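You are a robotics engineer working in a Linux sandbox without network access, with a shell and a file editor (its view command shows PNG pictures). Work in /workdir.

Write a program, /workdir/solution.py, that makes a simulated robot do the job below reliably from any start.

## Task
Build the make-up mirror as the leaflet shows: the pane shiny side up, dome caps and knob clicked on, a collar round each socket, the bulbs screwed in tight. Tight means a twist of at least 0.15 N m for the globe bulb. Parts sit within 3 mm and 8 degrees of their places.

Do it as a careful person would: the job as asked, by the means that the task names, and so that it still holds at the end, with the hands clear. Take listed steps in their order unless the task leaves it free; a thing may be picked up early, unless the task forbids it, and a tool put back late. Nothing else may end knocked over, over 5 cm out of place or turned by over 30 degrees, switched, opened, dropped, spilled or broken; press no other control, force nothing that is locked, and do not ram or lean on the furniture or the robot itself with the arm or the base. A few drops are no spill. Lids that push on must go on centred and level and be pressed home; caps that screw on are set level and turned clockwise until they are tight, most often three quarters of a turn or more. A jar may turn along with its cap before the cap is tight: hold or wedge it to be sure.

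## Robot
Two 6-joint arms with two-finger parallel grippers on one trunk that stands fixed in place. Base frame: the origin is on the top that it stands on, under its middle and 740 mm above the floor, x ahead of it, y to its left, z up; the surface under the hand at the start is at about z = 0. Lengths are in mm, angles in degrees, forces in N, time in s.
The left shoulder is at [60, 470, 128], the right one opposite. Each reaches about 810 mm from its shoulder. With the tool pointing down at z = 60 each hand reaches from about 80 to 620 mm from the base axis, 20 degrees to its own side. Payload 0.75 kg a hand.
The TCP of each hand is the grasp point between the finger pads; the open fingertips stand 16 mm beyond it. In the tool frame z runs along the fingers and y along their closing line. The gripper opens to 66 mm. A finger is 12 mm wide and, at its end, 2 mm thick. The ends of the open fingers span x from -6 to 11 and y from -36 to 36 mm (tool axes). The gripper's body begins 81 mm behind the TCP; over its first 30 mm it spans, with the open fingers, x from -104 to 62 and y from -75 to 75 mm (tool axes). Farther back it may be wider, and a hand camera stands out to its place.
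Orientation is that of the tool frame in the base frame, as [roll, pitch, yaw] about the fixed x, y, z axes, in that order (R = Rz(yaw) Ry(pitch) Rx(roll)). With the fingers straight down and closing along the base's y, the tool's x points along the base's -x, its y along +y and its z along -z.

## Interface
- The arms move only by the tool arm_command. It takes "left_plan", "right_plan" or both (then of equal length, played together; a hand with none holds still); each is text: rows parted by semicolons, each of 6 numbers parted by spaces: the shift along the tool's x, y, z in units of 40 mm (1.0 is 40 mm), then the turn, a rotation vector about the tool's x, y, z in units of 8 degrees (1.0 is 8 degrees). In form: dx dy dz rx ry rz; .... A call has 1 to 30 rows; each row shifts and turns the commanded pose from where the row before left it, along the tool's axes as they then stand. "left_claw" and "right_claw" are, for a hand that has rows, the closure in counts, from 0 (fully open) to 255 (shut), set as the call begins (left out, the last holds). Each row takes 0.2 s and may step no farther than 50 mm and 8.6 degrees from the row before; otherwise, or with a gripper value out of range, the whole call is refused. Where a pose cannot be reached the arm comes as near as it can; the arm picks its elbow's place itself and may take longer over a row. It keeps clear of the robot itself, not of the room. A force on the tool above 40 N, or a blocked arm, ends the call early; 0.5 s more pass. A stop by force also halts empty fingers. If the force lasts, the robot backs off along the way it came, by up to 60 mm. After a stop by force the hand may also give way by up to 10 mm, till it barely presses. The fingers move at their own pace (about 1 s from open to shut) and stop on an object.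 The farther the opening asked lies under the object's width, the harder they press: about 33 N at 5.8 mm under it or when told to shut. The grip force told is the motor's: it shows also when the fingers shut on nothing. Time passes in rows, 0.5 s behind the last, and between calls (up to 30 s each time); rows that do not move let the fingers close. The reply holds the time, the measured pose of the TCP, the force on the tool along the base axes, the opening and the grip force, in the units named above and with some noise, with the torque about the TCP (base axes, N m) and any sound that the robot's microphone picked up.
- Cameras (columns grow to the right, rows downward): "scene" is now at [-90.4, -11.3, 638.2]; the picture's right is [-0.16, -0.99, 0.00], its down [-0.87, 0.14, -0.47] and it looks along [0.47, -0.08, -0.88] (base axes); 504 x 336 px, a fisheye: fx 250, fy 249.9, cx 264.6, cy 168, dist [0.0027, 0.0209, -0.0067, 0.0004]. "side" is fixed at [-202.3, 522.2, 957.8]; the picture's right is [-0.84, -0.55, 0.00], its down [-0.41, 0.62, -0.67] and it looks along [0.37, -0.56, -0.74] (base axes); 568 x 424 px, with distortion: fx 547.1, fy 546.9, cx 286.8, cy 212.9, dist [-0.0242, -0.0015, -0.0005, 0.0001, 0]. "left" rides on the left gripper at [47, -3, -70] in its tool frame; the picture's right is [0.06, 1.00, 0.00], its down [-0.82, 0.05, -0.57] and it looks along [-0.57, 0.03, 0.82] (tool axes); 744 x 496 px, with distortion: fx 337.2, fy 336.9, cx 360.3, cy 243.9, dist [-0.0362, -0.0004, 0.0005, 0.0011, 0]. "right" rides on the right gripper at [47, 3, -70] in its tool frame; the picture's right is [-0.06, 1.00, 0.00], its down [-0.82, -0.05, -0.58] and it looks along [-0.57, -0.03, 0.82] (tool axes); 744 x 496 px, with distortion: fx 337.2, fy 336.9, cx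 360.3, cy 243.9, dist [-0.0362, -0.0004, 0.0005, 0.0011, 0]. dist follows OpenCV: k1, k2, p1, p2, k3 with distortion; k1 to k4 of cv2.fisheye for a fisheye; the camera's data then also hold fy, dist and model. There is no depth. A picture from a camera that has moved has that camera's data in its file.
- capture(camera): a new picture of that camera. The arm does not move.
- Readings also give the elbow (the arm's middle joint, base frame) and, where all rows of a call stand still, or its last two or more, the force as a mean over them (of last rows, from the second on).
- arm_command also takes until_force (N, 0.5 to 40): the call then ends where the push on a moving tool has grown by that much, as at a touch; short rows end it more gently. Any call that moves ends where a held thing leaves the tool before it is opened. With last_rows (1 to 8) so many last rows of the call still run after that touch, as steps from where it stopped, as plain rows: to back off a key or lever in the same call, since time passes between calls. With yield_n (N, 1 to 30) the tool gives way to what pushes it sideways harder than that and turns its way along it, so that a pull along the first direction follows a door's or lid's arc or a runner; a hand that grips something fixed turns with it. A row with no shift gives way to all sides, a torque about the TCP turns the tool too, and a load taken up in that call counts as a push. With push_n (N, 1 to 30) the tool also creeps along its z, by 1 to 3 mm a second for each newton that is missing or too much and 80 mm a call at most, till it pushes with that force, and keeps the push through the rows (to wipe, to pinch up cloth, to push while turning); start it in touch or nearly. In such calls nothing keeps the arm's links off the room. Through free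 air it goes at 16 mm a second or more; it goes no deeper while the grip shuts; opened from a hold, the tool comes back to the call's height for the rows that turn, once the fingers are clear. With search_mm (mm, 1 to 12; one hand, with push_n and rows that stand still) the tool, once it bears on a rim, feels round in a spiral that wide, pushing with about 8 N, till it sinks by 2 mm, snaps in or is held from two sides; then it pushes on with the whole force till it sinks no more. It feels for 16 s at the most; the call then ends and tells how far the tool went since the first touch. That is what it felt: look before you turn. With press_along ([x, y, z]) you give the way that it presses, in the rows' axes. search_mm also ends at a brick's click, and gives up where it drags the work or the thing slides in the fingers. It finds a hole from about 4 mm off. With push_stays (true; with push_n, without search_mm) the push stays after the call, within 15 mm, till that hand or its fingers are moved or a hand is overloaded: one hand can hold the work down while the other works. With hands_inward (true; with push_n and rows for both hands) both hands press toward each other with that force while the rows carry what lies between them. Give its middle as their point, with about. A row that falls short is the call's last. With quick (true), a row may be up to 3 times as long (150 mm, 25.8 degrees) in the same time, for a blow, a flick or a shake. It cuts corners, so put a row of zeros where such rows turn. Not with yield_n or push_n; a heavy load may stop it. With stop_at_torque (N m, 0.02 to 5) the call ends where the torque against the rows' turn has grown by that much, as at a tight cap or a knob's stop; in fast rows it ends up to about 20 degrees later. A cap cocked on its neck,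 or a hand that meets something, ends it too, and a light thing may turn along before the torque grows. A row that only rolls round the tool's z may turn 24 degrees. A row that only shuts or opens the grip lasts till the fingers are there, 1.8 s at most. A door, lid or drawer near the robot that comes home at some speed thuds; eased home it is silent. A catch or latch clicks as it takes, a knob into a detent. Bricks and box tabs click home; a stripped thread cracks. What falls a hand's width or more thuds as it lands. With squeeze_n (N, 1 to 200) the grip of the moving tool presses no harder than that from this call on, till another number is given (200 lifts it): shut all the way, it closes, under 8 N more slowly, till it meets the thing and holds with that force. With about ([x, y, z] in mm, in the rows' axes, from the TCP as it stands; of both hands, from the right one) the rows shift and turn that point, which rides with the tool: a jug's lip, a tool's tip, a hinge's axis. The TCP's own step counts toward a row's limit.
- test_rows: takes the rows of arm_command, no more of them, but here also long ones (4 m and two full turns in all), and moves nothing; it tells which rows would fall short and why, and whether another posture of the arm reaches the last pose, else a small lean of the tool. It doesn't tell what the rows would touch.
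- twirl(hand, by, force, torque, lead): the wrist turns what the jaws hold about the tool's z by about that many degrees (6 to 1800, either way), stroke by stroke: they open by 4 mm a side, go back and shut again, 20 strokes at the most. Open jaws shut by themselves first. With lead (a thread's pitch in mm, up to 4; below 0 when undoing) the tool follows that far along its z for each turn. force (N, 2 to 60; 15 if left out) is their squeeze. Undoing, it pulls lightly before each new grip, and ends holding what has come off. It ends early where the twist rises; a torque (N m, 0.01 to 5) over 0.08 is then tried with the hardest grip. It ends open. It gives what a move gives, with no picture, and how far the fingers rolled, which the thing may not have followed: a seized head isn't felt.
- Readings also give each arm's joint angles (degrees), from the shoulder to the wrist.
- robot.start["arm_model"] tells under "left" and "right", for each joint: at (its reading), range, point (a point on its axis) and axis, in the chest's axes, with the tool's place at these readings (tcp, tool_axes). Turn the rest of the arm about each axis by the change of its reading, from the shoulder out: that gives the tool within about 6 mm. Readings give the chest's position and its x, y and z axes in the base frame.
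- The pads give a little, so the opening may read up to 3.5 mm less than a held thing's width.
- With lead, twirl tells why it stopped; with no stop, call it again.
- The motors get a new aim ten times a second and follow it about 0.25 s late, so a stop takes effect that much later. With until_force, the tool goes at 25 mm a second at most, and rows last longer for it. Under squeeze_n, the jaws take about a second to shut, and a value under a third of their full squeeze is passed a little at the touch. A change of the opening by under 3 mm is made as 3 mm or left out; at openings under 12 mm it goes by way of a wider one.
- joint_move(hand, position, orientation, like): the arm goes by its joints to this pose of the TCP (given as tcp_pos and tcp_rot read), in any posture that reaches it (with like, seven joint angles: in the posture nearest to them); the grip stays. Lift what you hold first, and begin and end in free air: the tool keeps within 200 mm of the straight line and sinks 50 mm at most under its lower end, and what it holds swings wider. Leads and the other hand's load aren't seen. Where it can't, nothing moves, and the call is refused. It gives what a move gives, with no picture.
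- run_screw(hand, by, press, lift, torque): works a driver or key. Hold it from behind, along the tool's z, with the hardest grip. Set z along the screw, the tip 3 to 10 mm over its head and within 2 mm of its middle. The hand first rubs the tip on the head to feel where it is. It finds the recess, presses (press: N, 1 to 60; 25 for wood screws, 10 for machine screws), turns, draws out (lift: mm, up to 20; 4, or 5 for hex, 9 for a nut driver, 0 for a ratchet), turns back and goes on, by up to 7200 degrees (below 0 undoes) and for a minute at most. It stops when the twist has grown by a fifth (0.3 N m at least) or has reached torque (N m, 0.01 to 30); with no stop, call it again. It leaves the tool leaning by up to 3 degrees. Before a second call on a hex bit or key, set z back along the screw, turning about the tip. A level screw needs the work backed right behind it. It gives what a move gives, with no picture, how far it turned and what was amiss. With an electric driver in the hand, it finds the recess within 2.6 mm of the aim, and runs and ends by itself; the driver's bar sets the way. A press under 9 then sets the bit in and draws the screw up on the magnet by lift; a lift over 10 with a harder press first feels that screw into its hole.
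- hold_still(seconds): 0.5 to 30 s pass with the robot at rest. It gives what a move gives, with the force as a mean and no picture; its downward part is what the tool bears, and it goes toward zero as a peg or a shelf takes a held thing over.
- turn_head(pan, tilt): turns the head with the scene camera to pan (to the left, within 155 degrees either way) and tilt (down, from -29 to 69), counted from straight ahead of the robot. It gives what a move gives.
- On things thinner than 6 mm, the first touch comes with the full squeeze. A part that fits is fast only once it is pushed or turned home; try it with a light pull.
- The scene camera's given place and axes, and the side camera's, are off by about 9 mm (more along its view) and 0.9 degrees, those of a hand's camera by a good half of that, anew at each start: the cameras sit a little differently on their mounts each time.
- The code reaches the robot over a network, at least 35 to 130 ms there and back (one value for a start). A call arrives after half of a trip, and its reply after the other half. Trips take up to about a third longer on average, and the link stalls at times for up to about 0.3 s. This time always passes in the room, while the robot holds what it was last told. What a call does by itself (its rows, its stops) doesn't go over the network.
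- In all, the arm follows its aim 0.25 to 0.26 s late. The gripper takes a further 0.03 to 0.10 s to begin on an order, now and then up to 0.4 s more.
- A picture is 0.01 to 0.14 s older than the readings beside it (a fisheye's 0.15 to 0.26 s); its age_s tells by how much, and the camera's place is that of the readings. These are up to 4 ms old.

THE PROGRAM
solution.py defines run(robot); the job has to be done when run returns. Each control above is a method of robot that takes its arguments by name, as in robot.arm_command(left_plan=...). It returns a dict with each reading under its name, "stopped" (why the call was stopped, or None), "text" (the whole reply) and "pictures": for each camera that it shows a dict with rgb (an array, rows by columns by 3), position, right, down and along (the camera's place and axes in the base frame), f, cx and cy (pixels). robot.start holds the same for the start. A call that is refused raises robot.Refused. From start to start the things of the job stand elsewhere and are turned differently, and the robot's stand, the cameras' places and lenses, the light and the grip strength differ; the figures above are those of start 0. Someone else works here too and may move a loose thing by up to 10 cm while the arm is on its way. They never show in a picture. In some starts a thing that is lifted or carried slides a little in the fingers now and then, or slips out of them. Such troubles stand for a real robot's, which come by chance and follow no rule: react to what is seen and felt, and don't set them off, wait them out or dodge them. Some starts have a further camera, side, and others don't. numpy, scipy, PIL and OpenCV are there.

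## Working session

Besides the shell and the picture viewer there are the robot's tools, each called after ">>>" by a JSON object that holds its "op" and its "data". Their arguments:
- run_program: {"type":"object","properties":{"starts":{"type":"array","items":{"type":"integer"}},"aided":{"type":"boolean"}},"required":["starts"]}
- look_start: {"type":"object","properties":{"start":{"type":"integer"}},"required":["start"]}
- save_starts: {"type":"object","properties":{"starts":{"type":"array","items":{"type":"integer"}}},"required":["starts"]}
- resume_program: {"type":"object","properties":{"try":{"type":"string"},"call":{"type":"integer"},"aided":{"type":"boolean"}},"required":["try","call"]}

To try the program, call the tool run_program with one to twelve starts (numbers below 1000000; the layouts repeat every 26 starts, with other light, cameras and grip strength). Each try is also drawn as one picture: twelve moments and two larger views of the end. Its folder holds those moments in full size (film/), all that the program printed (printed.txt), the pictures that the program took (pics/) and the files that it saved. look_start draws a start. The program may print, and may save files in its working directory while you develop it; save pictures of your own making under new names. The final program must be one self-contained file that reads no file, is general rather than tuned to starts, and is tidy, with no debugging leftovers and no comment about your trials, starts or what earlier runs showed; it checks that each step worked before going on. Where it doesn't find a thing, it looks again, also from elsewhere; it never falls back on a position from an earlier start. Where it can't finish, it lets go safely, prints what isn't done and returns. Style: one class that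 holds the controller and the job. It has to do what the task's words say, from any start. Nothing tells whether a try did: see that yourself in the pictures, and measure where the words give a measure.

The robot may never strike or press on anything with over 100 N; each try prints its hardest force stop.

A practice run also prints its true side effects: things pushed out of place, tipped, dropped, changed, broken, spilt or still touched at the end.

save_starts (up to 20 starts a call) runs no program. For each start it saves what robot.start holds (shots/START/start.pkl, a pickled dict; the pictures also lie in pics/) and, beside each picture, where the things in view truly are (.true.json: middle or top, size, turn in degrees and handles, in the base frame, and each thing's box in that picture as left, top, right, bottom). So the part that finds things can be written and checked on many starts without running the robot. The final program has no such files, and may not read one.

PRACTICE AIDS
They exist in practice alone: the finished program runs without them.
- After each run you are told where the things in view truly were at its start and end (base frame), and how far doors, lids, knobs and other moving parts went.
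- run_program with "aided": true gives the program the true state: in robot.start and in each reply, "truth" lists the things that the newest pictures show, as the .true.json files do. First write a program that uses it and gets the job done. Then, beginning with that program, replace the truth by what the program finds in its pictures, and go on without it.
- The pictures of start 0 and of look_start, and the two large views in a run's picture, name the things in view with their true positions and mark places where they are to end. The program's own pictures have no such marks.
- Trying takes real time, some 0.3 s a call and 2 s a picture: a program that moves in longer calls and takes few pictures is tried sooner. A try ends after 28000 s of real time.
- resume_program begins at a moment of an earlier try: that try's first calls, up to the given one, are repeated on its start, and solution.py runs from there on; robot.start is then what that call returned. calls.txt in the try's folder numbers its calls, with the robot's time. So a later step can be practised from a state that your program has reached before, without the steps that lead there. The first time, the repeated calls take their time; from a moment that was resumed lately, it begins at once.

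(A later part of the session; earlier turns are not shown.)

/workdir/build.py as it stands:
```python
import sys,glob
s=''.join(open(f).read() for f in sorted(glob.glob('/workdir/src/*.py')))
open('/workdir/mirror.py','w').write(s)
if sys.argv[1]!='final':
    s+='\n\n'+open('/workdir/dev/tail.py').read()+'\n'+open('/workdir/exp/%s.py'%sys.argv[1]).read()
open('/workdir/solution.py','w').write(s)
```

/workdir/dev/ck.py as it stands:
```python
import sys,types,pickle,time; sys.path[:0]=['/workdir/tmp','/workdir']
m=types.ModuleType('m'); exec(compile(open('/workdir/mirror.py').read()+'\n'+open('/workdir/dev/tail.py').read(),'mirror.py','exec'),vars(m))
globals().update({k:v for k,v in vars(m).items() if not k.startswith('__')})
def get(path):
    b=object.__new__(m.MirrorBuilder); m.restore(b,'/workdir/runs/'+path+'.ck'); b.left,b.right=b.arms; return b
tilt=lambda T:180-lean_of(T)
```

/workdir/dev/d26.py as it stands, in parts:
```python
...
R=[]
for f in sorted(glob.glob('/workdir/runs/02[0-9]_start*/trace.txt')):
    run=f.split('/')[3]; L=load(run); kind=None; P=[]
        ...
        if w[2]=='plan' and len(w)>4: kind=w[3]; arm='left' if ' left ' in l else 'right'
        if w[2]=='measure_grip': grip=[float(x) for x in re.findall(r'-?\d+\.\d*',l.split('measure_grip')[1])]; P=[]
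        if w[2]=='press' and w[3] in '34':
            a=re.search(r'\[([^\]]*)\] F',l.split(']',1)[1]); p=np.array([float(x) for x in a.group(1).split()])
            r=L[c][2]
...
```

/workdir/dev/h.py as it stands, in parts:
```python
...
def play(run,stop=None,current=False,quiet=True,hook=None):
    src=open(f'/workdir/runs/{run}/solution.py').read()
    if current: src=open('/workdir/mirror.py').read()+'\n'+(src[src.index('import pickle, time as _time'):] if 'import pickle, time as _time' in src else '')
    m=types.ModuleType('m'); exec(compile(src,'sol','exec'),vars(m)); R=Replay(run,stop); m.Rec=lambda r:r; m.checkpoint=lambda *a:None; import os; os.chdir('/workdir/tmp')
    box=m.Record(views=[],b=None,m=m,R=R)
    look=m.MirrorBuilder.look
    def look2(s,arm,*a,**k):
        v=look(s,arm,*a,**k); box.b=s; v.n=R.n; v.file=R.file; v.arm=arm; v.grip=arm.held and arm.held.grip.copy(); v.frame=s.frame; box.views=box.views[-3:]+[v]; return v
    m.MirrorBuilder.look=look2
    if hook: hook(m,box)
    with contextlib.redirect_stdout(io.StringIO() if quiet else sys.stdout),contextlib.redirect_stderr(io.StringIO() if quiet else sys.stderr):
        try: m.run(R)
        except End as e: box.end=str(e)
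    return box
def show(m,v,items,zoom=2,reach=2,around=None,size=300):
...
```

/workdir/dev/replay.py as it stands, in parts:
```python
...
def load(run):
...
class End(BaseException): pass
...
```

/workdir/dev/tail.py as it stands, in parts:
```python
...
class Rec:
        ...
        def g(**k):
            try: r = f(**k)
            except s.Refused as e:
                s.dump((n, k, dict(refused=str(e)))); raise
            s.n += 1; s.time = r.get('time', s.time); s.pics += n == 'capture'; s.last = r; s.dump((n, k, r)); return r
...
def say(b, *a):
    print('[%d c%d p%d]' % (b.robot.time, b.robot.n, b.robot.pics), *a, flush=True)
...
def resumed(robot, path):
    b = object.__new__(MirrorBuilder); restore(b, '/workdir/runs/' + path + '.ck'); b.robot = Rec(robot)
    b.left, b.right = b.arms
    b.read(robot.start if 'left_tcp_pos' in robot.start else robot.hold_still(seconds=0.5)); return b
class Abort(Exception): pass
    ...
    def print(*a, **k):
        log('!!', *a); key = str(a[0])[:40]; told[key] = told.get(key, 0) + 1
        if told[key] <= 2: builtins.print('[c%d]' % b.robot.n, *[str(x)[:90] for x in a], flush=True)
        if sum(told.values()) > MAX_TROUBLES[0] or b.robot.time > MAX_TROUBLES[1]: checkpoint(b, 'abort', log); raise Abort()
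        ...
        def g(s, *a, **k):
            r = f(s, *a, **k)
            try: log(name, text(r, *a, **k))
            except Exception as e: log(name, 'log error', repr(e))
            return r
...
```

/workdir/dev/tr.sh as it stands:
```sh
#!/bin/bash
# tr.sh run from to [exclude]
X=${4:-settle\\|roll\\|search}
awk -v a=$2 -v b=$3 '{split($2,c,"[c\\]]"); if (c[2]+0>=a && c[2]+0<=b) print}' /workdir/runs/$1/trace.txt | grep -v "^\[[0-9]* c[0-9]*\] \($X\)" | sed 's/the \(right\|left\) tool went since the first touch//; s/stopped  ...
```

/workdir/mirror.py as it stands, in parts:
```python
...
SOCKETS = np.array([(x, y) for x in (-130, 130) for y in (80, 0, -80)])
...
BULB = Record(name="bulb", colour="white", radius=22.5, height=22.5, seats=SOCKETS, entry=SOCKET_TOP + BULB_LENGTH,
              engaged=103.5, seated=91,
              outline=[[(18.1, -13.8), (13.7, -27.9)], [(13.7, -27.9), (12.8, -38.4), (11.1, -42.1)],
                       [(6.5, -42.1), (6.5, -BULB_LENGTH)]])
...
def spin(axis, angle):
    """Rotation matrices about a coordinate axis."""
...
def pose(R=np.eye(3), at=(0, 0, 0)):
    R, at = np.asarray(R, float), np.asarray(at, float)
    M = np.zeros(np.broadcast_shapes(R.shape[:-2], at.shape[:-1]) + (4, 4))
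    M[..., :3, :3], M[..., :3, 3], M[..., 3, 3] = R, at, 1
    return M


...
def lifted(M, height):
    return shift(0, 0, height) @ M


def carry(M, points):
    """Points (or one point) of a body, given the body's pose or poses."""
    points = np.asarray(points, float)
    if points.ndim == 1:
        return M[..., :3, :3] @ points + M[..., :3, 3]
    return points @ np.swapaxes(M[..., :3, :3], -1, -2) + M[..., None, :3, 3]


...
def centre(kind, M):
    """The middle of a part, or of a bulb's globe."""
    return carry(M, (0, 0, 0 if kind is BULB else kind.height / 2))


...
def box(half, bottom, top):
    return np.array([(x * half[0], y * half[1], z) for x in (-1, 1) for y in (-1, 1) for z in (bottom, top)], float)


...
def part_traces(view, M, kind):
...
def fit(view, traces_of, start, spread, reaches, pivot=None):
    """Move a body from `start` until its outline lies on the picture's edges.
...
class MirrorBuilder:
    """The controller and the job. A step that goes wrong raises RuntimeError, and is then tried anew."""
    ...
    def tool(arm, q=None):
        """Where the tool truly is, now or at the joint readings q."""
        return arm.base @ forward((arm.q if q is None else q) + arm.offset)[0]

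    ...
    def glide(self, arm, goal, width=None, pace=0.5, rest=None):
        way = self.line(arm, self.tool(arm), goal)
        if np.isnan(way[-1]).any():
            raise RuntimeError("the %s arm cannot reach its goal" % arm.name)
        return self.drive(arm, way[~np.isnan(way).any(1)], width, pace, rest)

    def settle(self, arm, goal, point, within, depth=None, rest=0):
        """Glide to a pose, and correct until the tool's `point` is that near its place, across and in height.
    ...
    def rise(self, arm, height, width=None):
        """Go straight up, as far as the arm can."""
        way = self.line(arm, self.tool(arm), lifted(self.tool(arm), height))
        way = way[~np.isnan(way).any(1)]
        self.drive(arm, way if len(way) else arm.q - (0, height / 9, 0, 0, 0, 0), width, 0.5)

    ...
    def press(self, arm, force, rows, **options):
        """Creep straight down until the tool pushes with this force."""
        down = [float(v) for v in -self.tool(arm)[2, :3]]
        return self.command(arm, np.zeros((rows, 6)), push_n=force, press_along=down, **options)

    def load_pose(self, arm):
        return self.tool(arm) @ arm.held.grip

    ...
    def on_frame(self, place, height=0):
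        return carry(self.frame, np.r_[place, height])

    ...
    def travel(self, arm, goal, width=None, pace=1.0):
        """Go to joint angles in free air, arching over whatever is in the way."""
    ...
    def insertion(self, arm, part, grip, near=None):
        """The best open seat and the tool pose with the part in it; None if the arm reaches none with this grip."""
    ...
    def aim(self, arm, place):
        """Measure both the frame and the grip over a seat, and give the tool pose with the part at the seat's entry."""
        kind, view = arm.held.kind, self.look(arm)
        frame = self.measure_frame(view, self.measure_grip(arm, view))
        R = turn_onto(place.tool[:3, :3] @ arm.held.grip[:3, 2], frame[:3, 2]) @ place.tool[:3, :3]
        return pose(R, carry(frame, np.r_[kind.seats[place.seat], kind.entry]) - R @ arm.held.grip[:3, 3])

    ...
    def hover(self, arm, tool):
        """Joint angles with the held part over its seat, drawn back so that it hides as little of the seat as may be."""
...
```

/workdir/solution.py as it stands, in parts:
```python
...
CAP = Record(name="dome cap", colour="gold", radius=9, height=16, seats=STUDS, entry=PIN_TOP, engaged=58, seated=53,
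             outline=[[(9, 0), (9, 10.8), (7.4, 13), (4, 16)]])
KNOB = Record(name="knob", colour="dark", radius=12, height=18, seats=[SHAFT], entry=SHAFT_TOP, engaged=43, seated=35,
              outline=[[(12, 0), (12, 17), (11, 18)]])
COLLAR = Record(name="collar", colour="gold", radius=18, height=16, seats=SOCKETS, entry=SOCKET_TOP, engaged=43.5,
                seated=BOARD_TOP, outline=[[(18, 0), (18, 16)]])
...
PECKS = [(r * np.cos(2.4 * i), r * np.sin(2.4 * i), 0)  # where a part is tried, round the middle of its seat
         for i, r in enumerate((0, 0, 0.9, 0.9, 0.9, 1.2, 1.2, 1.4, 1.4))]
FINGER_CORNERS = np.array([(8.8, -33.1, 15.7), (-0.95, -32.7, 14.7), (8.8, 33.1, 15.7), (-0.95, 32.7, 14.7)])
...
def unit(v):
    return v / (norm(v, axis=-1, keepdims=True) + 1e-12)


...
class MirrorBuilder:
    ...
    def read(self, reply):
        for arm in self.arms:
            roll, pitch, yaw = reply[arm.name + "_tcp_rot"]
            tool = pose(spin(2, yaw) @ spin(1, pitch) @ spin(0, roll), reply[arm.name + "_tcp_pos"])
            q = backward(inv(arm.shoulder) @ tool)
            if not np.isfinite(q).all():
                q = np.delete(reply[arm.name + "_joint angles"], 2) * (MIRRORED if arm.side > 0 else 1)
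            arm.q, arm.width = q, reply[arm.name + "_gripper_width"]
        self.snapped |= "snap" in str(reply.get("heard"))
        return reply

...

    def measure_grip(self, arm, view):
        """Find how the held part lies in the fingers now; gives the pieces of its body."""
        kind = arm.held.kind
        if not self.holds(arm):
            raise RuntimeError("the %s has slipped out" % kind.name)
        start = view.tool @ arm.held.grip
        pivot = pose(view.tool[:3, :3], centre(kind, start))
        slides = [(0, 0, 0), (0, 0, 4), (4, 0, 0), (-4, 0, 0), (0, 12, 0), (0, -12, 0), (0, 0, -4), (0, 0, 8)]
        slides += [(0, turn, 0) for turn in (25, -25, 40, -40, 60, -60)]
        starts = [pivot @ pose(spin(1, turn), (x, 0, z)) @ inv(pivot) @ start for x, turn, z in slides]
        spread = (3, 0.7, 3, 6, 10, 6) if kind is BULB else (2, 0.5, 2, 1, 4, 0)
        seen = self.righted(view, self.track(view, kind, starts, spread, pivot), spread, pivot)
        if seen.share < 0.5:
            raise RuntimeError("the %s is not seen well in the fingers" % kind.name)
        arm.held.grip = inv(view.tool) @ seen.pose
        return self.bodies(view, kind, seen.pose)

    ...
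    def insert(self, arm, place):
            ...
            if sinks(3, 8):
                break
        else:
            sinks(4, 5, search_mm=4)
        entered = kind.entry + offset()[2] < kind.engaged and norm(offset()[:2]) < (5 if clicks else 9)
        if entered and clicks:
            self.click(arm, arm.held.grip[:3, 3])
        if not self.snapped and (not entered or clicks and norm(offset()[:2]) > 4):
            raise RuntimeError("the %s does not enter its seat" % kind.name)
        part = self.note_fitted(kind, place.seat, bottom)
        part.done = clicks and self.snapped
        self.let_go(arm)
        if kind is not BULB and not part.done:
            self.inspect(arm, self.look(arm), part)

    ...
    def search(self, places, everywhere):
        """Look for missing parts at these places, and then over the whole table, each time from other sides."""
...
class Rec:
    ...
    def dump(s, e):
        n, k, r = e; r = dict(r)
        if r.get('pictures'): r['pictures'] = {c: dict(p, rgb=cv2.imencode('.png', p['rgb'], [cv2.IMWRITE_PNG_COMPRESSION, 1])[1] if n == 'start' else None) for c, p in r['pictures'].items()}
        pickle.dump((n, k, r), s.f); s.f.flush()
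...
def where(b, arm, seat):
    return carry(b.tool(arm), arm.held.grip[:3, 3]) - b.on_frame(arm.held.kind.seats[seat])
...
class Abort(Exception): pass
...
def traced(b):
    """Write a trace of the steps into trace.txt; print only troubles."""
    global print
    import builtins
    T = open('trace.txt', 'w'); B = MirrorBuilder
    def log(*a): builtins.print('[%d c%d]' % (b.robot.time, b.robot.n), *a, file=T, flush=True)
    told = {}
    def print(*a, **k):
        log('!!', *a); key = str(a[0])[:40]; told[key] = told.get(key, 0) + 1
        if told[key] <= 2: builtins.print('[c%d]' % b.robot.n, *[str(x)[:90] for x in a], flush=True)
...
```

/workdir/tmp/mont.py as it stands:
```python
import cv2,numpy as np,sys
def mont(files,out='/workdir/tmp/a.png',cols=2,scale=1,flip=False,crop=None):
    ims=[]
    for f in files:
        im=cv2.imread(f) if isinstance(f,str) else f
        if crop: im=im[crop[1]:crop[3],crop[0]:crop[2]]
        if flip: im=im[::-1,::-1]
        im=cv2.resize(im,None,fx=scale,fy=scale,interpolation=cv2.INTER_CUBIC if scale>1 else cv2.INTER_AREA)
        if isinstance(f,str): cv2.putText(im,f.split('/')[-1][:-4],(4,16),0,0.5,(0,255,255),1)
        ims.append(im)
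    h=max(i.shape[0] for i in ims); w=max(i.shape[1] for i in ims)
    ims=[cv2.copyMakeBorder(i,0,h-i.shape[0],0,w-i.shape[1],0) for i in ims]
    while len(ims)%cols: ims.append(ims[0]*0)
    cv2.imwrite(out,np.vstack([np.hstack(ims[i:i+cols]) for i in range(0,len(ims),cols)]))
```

View /workdir/tmp/a.png

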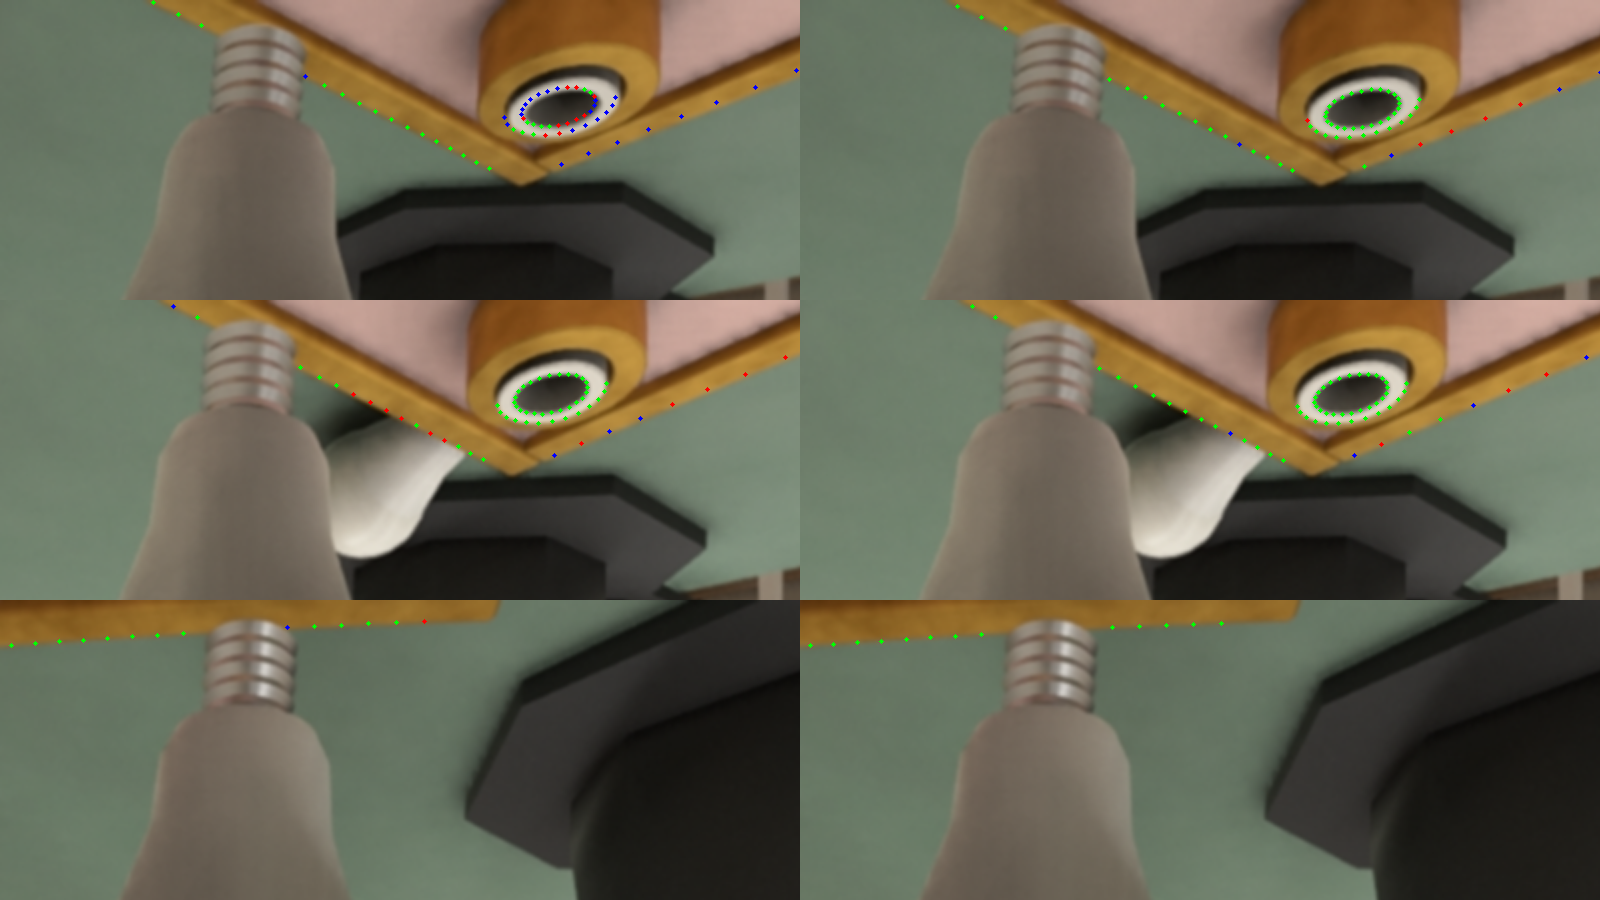

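```bash
cd /workdir/dev; cat > d28.py <<'EOF'
from ck import *
import h
K=pickle.load(open('/workdir/tmp/low.pkl','rb')); ims=[]
for n,w,F,bodies in K:
    v=Record(**w); start=v.tool@v.grip; pivot=pose(v.tool[:3,:3],centre(BULB,start))
    print(n,'start slant',np.degrees(np.arctan2(-v.grip[0,2],-v.grip[2,2])))
    for turn in 0,-3,-6,3,6:
        s=fit(v,lambda v,M:part_traces(v,M,BULB),pivot@pose(spin(1,turn))@inv(pivot)@start,(3, 0.7, 3, 6, 10, 6),(12,7,3,2),pivot); g=inv(v.tool)@s.pose
        print('  ',turn,s.count,round(s.share,2),g[:3,3],np.degrees(np.arctan2(-g[0,2],-g[2,2])).round(1),carry(g,(0,0,-57.5)))
        if turn==0: ims.append(h.show(m,v,[(lambda v,M:part_traces(v,M,BULB),s.pose)],zoom=3)[:900,830:1380])
cv2.imwrite('/workdir/tmp/a.png',np.hstack(ims))
EOF
OMP_NUM_THREADS=1 python d28.py
```

```text
590 start slant 52.624012176335974
   0 63 0.59 [ 5.52 -0.    6.05] 46.3 [47.09  2.18 45.71]
   -3 59 0.55 [ 5.23 -0.04  6.38] 46.9 [47.2   2.07 45.62]
   -6 43 0.42 [6.2  0.09 5.26] 40.9 [43.81  1.75 48.72]
   3 90 0.78 [3.9 0.1 7.7] 52.6 [49.54  1.9  42.62]
   6 93 0.82 [3.8  0.1  7.81] 52.9 [49.64  1.86 42.48]
707 start slant 52.491886392504384
   0 71 0.65 [ 5.66 -0.08  5.74] 46.6 [47.46  0.2  45.23]
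   -3 66 0.61 [ 5.68 -0.09  5.72] 46.7 [47.5   0.31 45.18]
   -6 67 0.62 [ 5.67 -0.08  5.71] 46.6 [47.42  0.22 45.26]
   3 86 0.77 [ 4.38 -0.02  7.03] 52.2 [49.82  0.27 42.26]
   6 91 0.8 [ 4.33 -0.02  7.08] 52.3 [49.83  0.26 42.23]
990 start slant 52.27630821114203
   0 85 0.74 [4.15 0.02 8.  ] 52.9 [50.    0.5  42.71]
   -3 61 0.56 [ 5.99 -0.21  6.06] 46.5 [47.7   0.69 45.63]
   -6 57 0.52 [ 6.09 -0.13  5.94] 46.3 [47.67  0.66 45.65]
   3 84 0.74 [4.21 0.03 7.97] 52.8 [49.99  0.45 42.75]
   6 88 0.78 [4.21 0.06 7.95] 52.8 [50.02  0.46 42.71]
```

View /workdir/tmp/a.png

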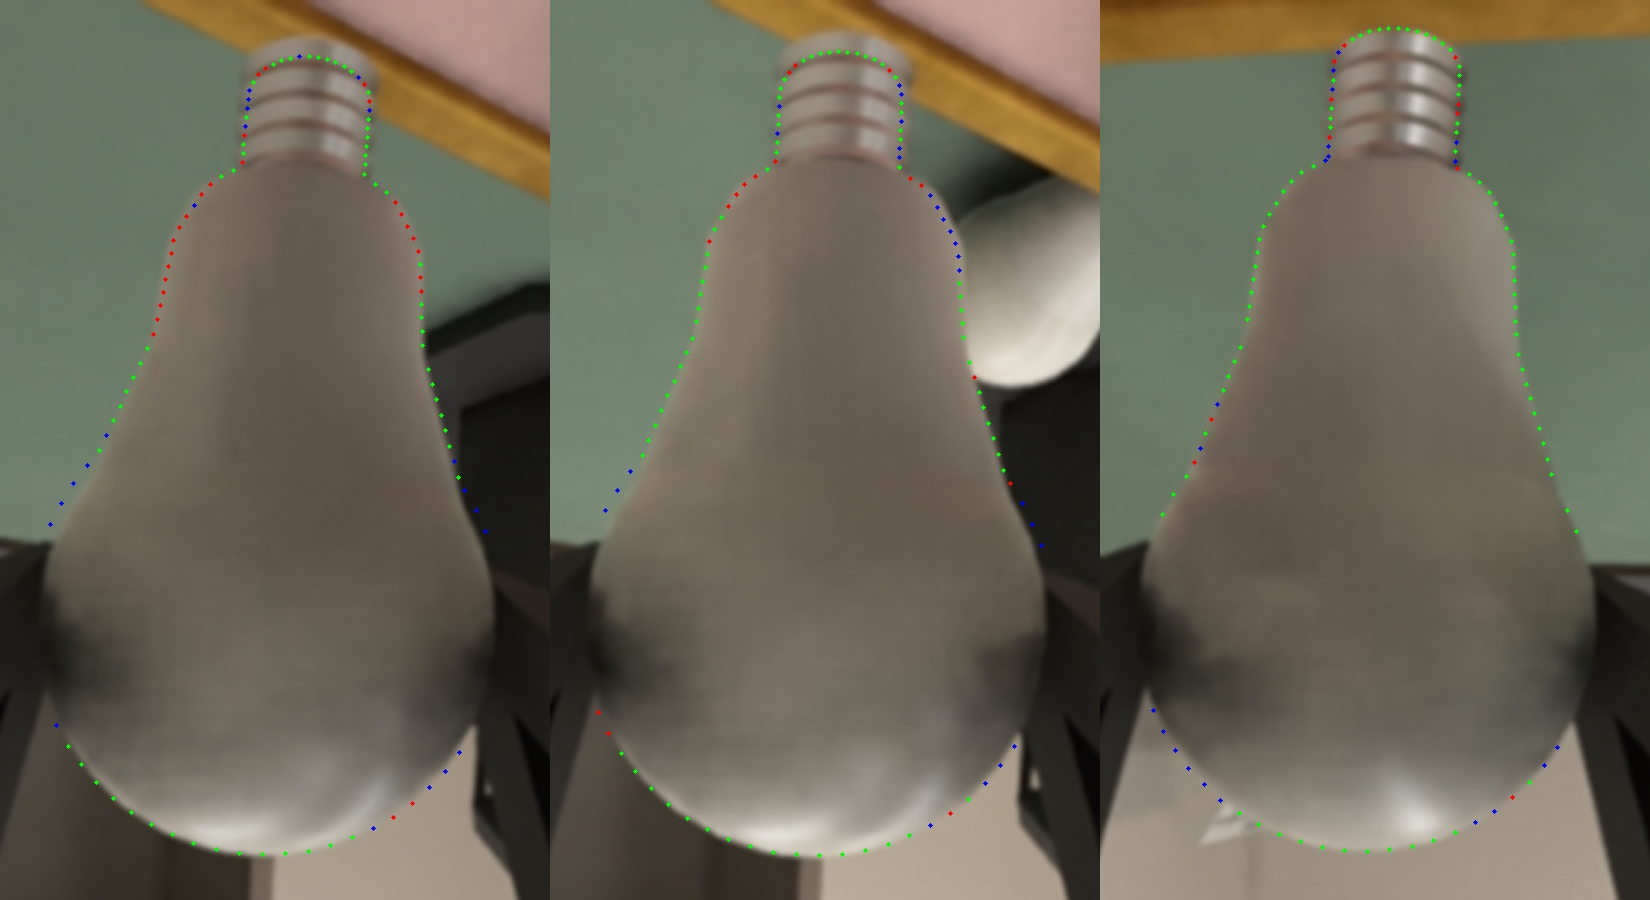

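```bash
cd /workdir/dev; cat > d29.py <<'EOF'
from ck import *
from replay import load
import glob,re,collections,os
from scipy.optimize import minimize
if not os.path.exists('/workdir/tmp/pecks2.pkl'):
  R=[]
  for f in sorted(glob.glob('/workdir/runs/02[0-9]_start*/trace.txt')):
    run=f.split('/')[3]; L=load(run); kind=None; P=[]
    if 'enumerate((0, 0, 0.9, 0.9, 0.9, 1.2, 1.2, 1.4, 1.4))' not in open(f.replace('trace.txt','solution.py')).read(): print('skip',run); continue
    for l in open(f):
        w=l.split()
        if len(w)<3: continue
        c=int(w[1][1:-1])
        if w[2]=='plan' and len(w)>4: kind=w[3]; arm='left' if ' left ' in l else 'right'
        if w[2]=='settle': res=np.array([float(x) for x in l.split('[')[2].split(']')[0].split()])
        if w[2]=='measure_grip': grip=[float(x) for x in re.findall(r'-?\d+\.\d*',l.split('measure_grip')[1])]; P=[]
        if w[2]=='press' and w[3]=='3' and len(P)<9:
            a=re.search(r'\[([^\]]*)\] F',l.split(']',1)[1]); p=np.array([float(x) for x in a.group(1).split()])
            r=L[c][2]
            if arm+'_tcp_rot' not in r or abs(p[:2]).max()>15: continue
            ro,pi,ya=r[arm+'_tcp_rot']; T=spin(2,ya)@spin(1,pi)@spin(0,ro); fw=unit(-T[:2,0]); A=np.array([fw,(-fw[1],fw[0])])
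            k={'dome':CAP,'knob':KNOB,'collar':COLLAR,'bulb':BULB}[kind]
            P.append(np.r_[A@(np.array(PECKS[len(P)])[:2]+res[:2]),p[2]<k.entry-3,A@p[:2]])
        if (w[2]=='insert' or 'does not enter' in l) and P: R.append((kind,arm,np.degrees(np.arctan2(-grip[3],-grip[5])),np.array(P))); P=[]
  pickle.dump(R,open('/workdir/tmp/pecks2.pkl','wb'))
R=pickle.load(open('/workdir/tmp/pecks2.pkl','rb'))
E=np.random.default_rng(0).standard_normal((1500,2))
for kind in 'dome','knob','collar','bulb':
    S=[r for r in R if r[0]==kind]; mid=np.median([r[2] for r in S])
    def nll(x):
        t=0
        for _,arm,sl,P in S:
            e=E*np.exp(x[3:5])+(x[0]+x[1]*(sl-mid)/30,x[2])
            d=norm(e[:,None]-P[:4,:2],axis=2); p=1/(1+np.exp(np.clip((d-x[5])/np.exp(x[6]),-30,30)))
            t-=np.log(np.where(P[:4,2]>0,p,1-p).prod(1).mean()+1e-6)
        return t+.5*((x[3:5]+.7)**2).sum()+.5*(x[6]+2)**2
    r=minimize(nll,[0,0,0,-.7,-.7,1,-2],method='BFGS',options=dict(maxiter=30)); x=r.x; se=np.sqrt(np.diag(r.hess_inv))
    print(kind,len(S),'mid %.0f'%mid,'bias fw %.2f±%.2f, per 30deg %.2f±%.2f, side %.2f±%.2f'%(x[0],se[0],x[1],se[1],x[2],se[2]),'sigma',np.exp(x[3:5]),'capture %.2f soft %.2f'%(x[5],np.exp(x[6])),np.bincount([len(r[3]) for r in S]))
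EOF
OMP_NUM_THREADS=1 timeout 570 python d29.py
```

```text
skip 020_start50
skip 020_start51
skip 020_start52
skip 020_start53
skip 020_start54
skip 020_start55
skip 020_start56
skip 020_start57
skip 020_start58
skip 020_start59
skip 020_start60
skip 020_start61
skip 021_start50
skip 021_start51
skip 021_start55
skip 022_start62
skip 022_start63
skip 022_start64
skip 022_start65
skip 022_start66
skip 022_start67
skip 022_start68
skip 022_start69
skip 022_start71
skip 022_start72
skip 022_start73
skip 022_start74
dome 109 mid -1 bias fw 0.30±0.37, per 30deg -0.52±0.36, side 1.05±1.25 sigma [0.94 0.38] capture 2.33 soft 0.32 [ 0 94  9  2  2  1  0  0  0  1]
knob 39 mid -1 bias fw -0.23±0.24, per 30deg -0.87±0.35, side -0.25±0.19 sigma [0.54 0.44] capture 0.58 soft 0.07 [ 0 16  6  1  1  1  0  0  0 14]
collar 145 mid 0 bias fw 1.97±0.77, per 30deg 1.52±0.52, side -0.58±0.48 sigma [1.07 0.49] capture 2.69 soft 0.69 [ 0 88 28  6  3  8  1  3  1  7]
bulb 136 mid 39 bias fw 9.82±5.88, per 30deg 4.03±1.67, side -4.97±3.26 sigma [1.5  0.51] capture 12.22 soft 0.88 [  0 115  11   4   0   0   0   0   0   6]
```

```bash
cd /workdir/dev; cat > d30.py <<'EOF'
import glob,re,numpy as np,sys
for f in sorted(glob.glob('/workdir/runs/%s_start*/trace.txt'%sys.argv[1])):
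    kind=None; grip=None; n=0; arm=None; Z=[]
    for l in open(f):
        w=l.split()
        if len(w)<3: continue
        if w[2]=='plan' and len(w)>4: kind=w[3]; arm='left' if ' left ' in l else 'right'
        if w[2]=='measure_grip': grip=[float(x) for x in re.findall(r'-?\d+\.\d*',l.split('measure_grip')[1])]; n=0; Z=[]
        if w[2]=='press': n+=w[3]=='3'; a=re.search(r'\[([^\]]*)\] F',l.split(']',1)[1]); Z.append([float(x) for x in a.group(1).split()])
        if (w[2]=='insert' or 'does not enter' in l) and grip and n>=int(sys.argv[2]): print(f.split('/')[3],w[1],kind,arm,'%.0f'%np.degrees(np.arctan2(-grip[3],-grip[5])),n,w[2],'z0 %.1f'%Z[0][2],np.round(Z[-1],1)); n=0
EOF
python d30.py '02[0-9]' 7
```

```text
020_start50 c225] dome left -32 7 insert z0 60.8 [-2.  -1.3 54.6]
020_start50 c298] knob left -1 7 insert z0 46.3 [-2.9 -1.4 36.1]
020_start53 c192] dome left 1 7 insert z0 62.1 [-0.1  0.9 54. ]
020_start54 c154] dome left 4 7 insert z0 61.5 [ 0.3  0.9 53.3]
020_start54 c232] dome left 1 7 insert z0 61.3 [-0.4  1.8 54.1]
020_start55 c237] dome left -25 7 insert z0 62.4 [-0.8 -0.1 54.2]
023_start75 c330] collar right -0 7 insert z0 50.0 [-0.1  1.2 31.9]
023_start75 c453] collar left 23 9 !! z0 49.2 [ 2.3  1.5 48.8]
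023_start75 c530] collar left 21 9 insert z0 49.4 [-1.1 -0.8 31.8]
023_start77 c257] knob left -22 9 insert z0 45.0 [ 1.3  0.2 35.5]
023_start77 c339] collar right 1 9 insert z0 50.0 [ 1.3  1.4 37.9]
023_start78 c721] bulb right 54 9 !! z0 107.1 [ 3.3 -8.4 89.1]
023_start79 c406] collar left 40 8 insert z0 50.0 [-0.6 -1.4 32. ]
025_start18 c132] collar right 48 9 !! z0 48.8 [-5.   2.6 31. ]
025_start18 c207] collar right 47 9 !! z0 48.4 [-1.   5.6 30.2]
025_start18 c271] collar right 48 9 !! z0 48.6 [-2.9  4.8 30.7]
025_start44 c122] collar right 48 7 insert z0 50.0 [-0.2  1.1 32.2]
026_start27 c546] collar left 40 9 !! z0 49.7 [ 3.7  1.8 43.7]
026_start27 c1000] bulb right 54 9 !! z0 106.5 [  1.3   3.3 105.4]
026_start32 c248] dome left -19 9 !! z0 64.7 [15.8  0.7 54.8]
026_start40 c441] collar left -7 7 insert z0 49.2 [ 0.6  0.4 31.4]
026_start45 c401] knob left -1 9 !! z0 47.3 [ 3.1  1.6 47. ]
026_start45 c478] knob left 1 9 !! z0 47.3 [ 2.1  3.2 47.2]
026_start45 c543] knob left 1 9 !! z0 47.3 [ 4.7  0.2 47.2]
026_start45 c615] knob left 1 9 !! z0 47.2 [-7.8  1.7 47.2]
026_start45 c697] knob left 1 9 !! z0 47.3 [ 3.6  2.  47.4]
026_start45 c764] knob left 1 9 !! z0 47.3 [ 6.1 -1.  47.1]
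026_start45 c823] knob left 1 9 !! z0 47.3 [-0.4  1.1 47.2]
026_start45 c898] knob left 1 9 !! z0 47.4 [-3.2  1.  47.4]
026_start45 c994] knob left 0 9 !! z0 47.3 [ 8.3  0.2 47.6]
026_start45 c1058] knob left -0 9 !! z0 47.1 [ 3.5  1.5 47.2]
026_start45 c1135] knob left 1 9 !! z0 47.3 [-7.4  2.2 47.3]
026_start45 c1206] knob left 1 9 !! z0 46.9 [ 3.1  2.4 47. ]
026_start45 c1298] knob left 25 9 !! z0 47.2 [ 5.2  0.1 47.1]
028_start88 c651] bulb left 52 9 insert z0 106.9 [ -6.4  -2.1 102.9]
028_start88 c754] bulb left 52 9 !! z0 106.8 [  4.2   6.3 106.4]
028_start88 c811] bulb left 59 9 insert z0 107.0 [ -4.4   0.7 102. ]
028_start88 c1040] bulb left 53 9 insert z0 107.1 [ -2.3  -1.3 100. ]
```

```bash
cd /workdir/dev; cat > d31.py <<'EOF'
from ck import *
R=pickle.load(open('/workdir/tmp/pecks2.pkl','rb'))
S=[r for r in R if r[0]=='bulb']
for k,arm,sl,P in S:
    if len(P)>1: print(arm[0],'%.0f'%sl,' | '.join('%.1f %.1f>%.1f %.1f %s'%(p[0],p[1],p[3],p[4],'Y' if p[2] else 'n') for p in P[:4]))
F=np.array([r[3][0] for r in S]); 
for lo,hi in (-1,-.25),(-.25,0),(0,.25),(.25,1):
    k=(F[:,0]>=lo)&(F[:,0]<hi); print(lo,hi,k.sum(),F[k,2].mean())
EOF
OMP_NUM_THREADS=1 python d31.py
```

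```text
r 53 -0.7 0.2>0.3 1.5 n | 0.0 0.2>1.1 0.3 n | -0.3 -1.1>0.6 -0.3 n
l 39 -0.3 0.1>0.7 -0.9 n | -0.3 -0.0>1.7 -0.6 n
r 54 -0.2 -0.0>0.0 -0.6 n | -0.4 -0.2>0.2 -0.3 n | -0.2 0.8>0.8 0.5 n | -0.9 -0.5>-0.5 -0.5 n
r 52 0.5 -0.0>-0.2 -0.3 n | -0.0 0.5>0.3 1.3 n | 0.5 0.2>2.7 0.6 n
r 53 0.2 0.3>1.4 -0.1 n | -0.9 0.3>0.8 -0.5 n | -1.3 -0.3>0.3 -0.5 Y
l 46 0.2 -0.1>1.1 0.0 n | -0.1 0.6>1.2 -0.3 Y
r 52 0.4 0.1>1.5 -0.7 n | 0.3 -0.3>2.5 -0.9 Y
r 39 0.4 -0.3>0.6 0.4 n | -0.3 -0.1>0.5 0.1 Y
l 38 -0.1 -0.0>0.4 -0.0 n | -0.0 0.2>0.3 0.2 n | -0.4 0.1>-0.2 0.8 n
r 38 0.2 0.1>0.2 -0.4 n | 0.1 0.3>0.8 -0.1 Y
r 53 -0.0 -0.0>0.9 0.8 n | -0.2 -0.5>0.7 -0.2 Y
l 39 0.1 0.0>0.9 -0.0 n | -0.1 -0.2>0.3 0.1 Y
r 54 0.4 -0.2>0.4 -1.1 n | 0.1 0.3>1.0 -0.3 n | -0.6 -0.4>-0.1 1.7 n | 0.5 -0.7>2.1 -0.4 n
l 38 0.2 -0.2>-1.1 -0.1 n | 0.2 -0.2>1.3 -0.2 Y
r 40 0.0 0.2>0.4 -0.2 n | 0.4 -0.2>1.0 0.1 Y
r 39 -0.5 0.0>0.3 -0.8 n | -0.1 -0.1>0.3 -0.3 Y
r 31 0.1 0.3>0.3 -0.4 n | 0.3 -0.2>0.1 0.0 Y
l 52 -0.5 -0.2>0.3 0.0 n | -0.1 0.3>0.6 -0.2 n | -1.1 0.0>-0.2 0.2 n | 0.6 -0.8>0.8 -0.6 n
l 52 0.2 0.3>0.4 0.0 n | 0.1 0.5>-0.2 0.3 n | -0.9 0.4>-0.8 0.2 n | 0.1 -1.0>0.9 -0.6 n
l 59 0.1 0.1>-0.2 -0.2 n | -0.1 -0.1>-0.2 0.3 n | -0.8 -0.3>-0.4 0.6 n | 0.4 -0.5>1.6 -1.5 n
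l 53 0.3 0.1>0.3 -0.3 n | 0.0 0.0>0.7 -0.4 n | -0.9 -0.4>-0.9 -0.7 n | 0.5 -0.5>1.7 -0.4 n
-1 -0.25 33 0.7575757575757576
-0.25 0 29 0.7586206896551724
0 0.25 46 0.6086956521739131
0.25 1 28 0.6428571428571429
```

```bash
cd /workdir/dev; cat > d32.py <<'EOF'
from h import *
run,call=sys.argv[1],int(sys.argv[2])
def hook(m,box):
    f=m.MirrorBuilder.insert
    def g(s,arm,place):
        if box.R.n>=call:
            class P(pickle.Pickler):
                def persistent_id(_,o):
                    for i,k in enumerate(m.KINDS):
                        if o is k: return i
            P(open('/workdir/runs/%s/c%d.ck'%(run,box.R.n),'wb')).dump({k:v for k,v in vars(s).items() if k!='robot'}); box.saved=box.R.n; raise End('saved')
        return f(s,arm,place)
    m.MirrorBuilder.insert=g
print(play(run,hook=hook).saved)
EOF
OMP_NUM_THREADS=1 timeout 570 python d32.py 028_start88 585; sed -n '586,640p' ../runs/028_start88/calls.txt | cut -c1-90 | head -40; W=150 ./tr.sh 028_start88 580 592 xxx
```

```text
588
586 1080.5 s arm_command
587 1082.2 s arm_command
588 1084.0 s arm_command
589 1089.4 s arm_command
590 1089.4 s capture
591 1090.9 s arm_command
592 1092.6 s arm_command
593 1094.2 s arm_command
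594 1095.8 s arm_command
595 1097.3 s arm_command
596 1098.9 s arm_command
597 1100.4 s arm_command
598 1102.0 s arm_command
599 1103.5 s arm_command
600 1105.7 s arm_command
601 1107.0 s arm_command
602 1108.8 s arm_command
603 1110.5 s arm_command
604 1112.0 s arm_command
605 1114.2 s arm_command
606 1115.5 s arm_command
607 1117.3 s arm_command
608 1118.8 s arm_command
609 1120.4 s arm_command
610 1122.5 s arm_command
611 1123.9 s arm_command
612 1125.7 s arm_command
613 1127.2 s arm_command
614 1129.4 s arm_command
615 1130.7 s arm_command
616 1132.5 s arm_command
617 1134.0 s arm_command
618 1135.6 s arm_command
619 1137.2 s arm_command
620 1138.7 s arm_command
621 1140.3 s arm_command
622 1142.4 s arm_command
623 1143.8 s arm_command
624 1145.5 s arm_command
625 1147.1 s arm_command
[c580] plan bulb left at [248. -64. 24.] lean 72 tilt 16 cost 6.6 
[c584] settle [ 1.07 1.08 -2.86]
[c586] settle [-0.84 -0.57 1.15]
[c588] pick True w 43.3
[c590] track n 93 share 0.80 z 127.5 lean 1.4
[c590] measure_grip [3.87 0.1 7.72] [-0.79 -0.03 -0.61]
[c590] measure_frame [309.05 179.32 0.27] -89.85
```

```bash
cd /workdir; cat > exp/probe.py <<'EOF'
def run(robot):
    b = resumed(robot, '028_start88/c588'); arm = b.left
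    place = b.insertion(arm, arm.held, arm.held.grip)
    b.travel(arm, b.hover(arm, place.tool)); entry = b.aim(arm, place)
    fw = unit(-entry[:3, 0] * (1, 1, 0)); side = np.cross((0, 0, 1), fw); say(b, place.seat, fw, arm.q)
    for f, s in (2, 0), (-2, 0), (0, 2), (0, -2), (3.5, 0), (-3.5, 0), (2, 2), (2, -2), (-2, 2), (-2, -2), (0, 3.5), (0, -3.5), (0, 0), (5, 0):
        b.glide(arm, lifted(entry, 20)); entry = b.aim(arm, place); g = arm.held.grip
        aimed = pose(at=f * fw + s * side) @ entry
        b.glide(arm, lifted(aimed, 9)); b.settle(arm, lifted(aimed, 1.8), g[:3, 3], 0.5, 1)
        tip = lambda: carry(b.load_pose(arm), (0, 0, -57.5)) - b.on_frame(SOCKETS[place.seat]); t0 = tip()
        b.glide(arm, lifted(aimed, -2), pace=0.05); t1 = tip(); b.press(arm, 3, 8); t2 = tip()
        A = np.array([fw, side, (0, 0, 1)])
        print(f, s, 'slant %.1f' % np.degrees(np.arctan2(-g[0, 2], -g[2, 2])), g[:3, 3], A @ t0, A @ t1, A @ t2, b.frame[:2, 3])
    b.rise(arm, 30)
EOF
python build.py probe
```

```text
(no output)
```

>>> {"op": "resume_program", "data": {"try": "028_start88", "call": 588}}

```text
start 88: the program ran to its end; ended at 1236 s after 104 calls; force stops 0; side effects: vm bulb5 is still touched; picture: runs/029_start88/film.png
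truly, at the start (base frame, mm): mirror frame middle [317.0, 181.0, 31.0], turned -90.0 degrees; mirror pane middle [467.0, 465.0, 33.0], turned -88.0 degrees; socket collar middle [311.0, -171.0, 8.0], turned -109.0 degrees; socket collar middle [138.0, -3.0, 8.0], turned -16.0 degrees; socket collar middle [175.0, -334.0, 8.0], turned -139.0 degrees; socket collar middle [291.0, -101.0, 8.0], turned 135.0 degrees; socket collar middle [500.0, -15.0, 8.0], turned 76.0 degrees; socket collar middle [141.0, -85.0, 8.0], turned 126.0 degrees; dome cap middle [98.0, 172.0, 8.0], turned -18.0 degrees; dome cap middle [504.0, 361.0, 8.0], turned -56.0 degrees; dome cap middle [461.0, 614.0, 8.0], turned 147.0 degrees; dome cap middle [382.0, 603.0, 8.0], turned 176.0 degrees; dimmer knob middle [141.0, 298.0, 9.0], turned 82.0 degrees; globe bulb middle [393.0, -96.0, 48.0], turned -90.0 degrees; globe bulb middle [269.0, -255.0, 18.0], turned -158.0 degrees; globe bulb middle [691.0, -275.0, 18.0], turned -6.0 degrees
truly, at the end (base frame, mm): mirror frame middle [317.0, 181.0, 31.0], turned -90.0 degrees; mirror pane middle [335.0, 181.0, 51.0], turned -90.0 degrees; socket collar middle [318.0, 51.0, 40.0], turned 157.0 degrees; socket collar middle [238.0, 310.0, 40.0], turned -67.0 degrees; socket collar middle [397.0, 52.0, 40.0], turned -9.0 degrees; socket collar middle [237.0, 50.0, 40.0], turned 115.0 degrees; socket collar middle [397.0, 311.0, 40.0], turned 96.0 degrees; socket collar middle [318.0, 311.0, 40.0], turned 133.0 degrees; dome cap middle [264.0, 115.0, 61.0], turned -59.0 degrees; dome cap middle [406.0, 247.0, 61.0], turned -45.0 degrees; dome cap middle [406.0, 115.0, 61.0], turned 88.0 degrees; dome cap middle [264.0, 247.0, 61.0], turned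 106.0 degrees; dimmer knob middle [219.0, 181.0, 44.0], turned 82.0 degrees; globe bulb middle [397.0, 51.0, 74.0], turned -75.0 degrees; globe bulb middle [317.0, 51.0, 74.0], turned -150.0 degrees; globe bulb middle [237.0, 51.0, 74.0], turned -96.0 degrees
[1089 c2 p1] 1 [-0.54  0.84  0.  ] [ -42.01   24.52   89.21   18.07  117.09 -157.69]
2 0 slant 52.2 [4.03 0.08 7.6 ] [ 1.74 -0.16 51.56] [ 2.48  0.04 48.88] [ 3.36  0.24 46.9 ] [309.51 179.41]
-2 0 slant 52.2 [ 3.99 -0.03  7.67] [-1.97  0.41 51.95] [-1.76  0.13 49.56] [-1.34  0.05 49.47] [309.52 179.23]
0 2 slant 52.6 [3.92 0.04 7.74] [-0.72  2.   51.89] [-0.05  2.3  49.7 ] [ 0.57  2.34 49.31] [309.61 179.4 ]
0 -2 slant 52.6 [3.98 0.07 7.66] [ 0.4  -1.88 52.88] [-0.13 -2.08 49.79] [ 0.   -2.04 49.69] [309.81 179.35]
3.5 0 slant 52.3 [4.04 0.06 7.61] [ 3.05  0.14 51.76] [ 3.63  0.04 47.97] [ 4.18 -0.06 44.28] [309.54 179.21]
-3.5 0 slant 52.5 [4.02 0.14 7.56] [-3.41 -0.22 52.4 ] [-2.27 -0.12 49.82] [-2.02 -0.1  49.83] [309.76 179.43]
2 2 slant 53.1 [4.01 0.08 7.6 ] [ 2.19  1.85 52.02] [ 1.96  1.91 49.04] [ 2.93  1.15 47.86] [309.66 179.19]
2 -2 slant 52.6 [4.01 0.09 7.57] [ 1.68 -1.8  52.49] [ 1.84 -2.13 49.4 ] [ 2.23 -2.14 49.21] [309.43 179.38]
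-2 2 slant 52.4 [4.19 0.08 7.4 ] [-1.62  1.81 51.89] [-2.09  1.3  49.47] [-1.92  1.19 49.37] [309.6  179.26]
-2 -2 slant 52.9 [4.1  0.1  7.47] [-1.94 -1.97 52.51] [-1.05 -2.36 49.61] [-0.97 -2.48 49.61] [309.51 179.42]
0 3.5 slant 52.9 [4.14 0.11 7.44] [-0.35  3.25 52.12] [ 0.72  2.94 49.61] [ 1.03  2.87 49.62] [309.63 179.25]
0 -3.5 slant 53.6 [3.94 0.11 7.61] [-0.11 -3.4  51.77] [-0.11 -3.21 49.78] [ 0.18 -3.4  49.68] [309.66 179.35]
0 0 slant 53.8 [3.94 0.13 7.61] [-0.46  0.2  52.89] [ 0.56 -0.9  49.4 ] [ 0.85 -1.02 49.41] [309.61 179.5 ]
5 0 slant 54.8 [3.86 0.11 7.68] [ 4.69  0.52 52.98] [ 5.5  -0.02 48.98] [ 7.03 -2.9  42.93] [309.49 179.38]
```

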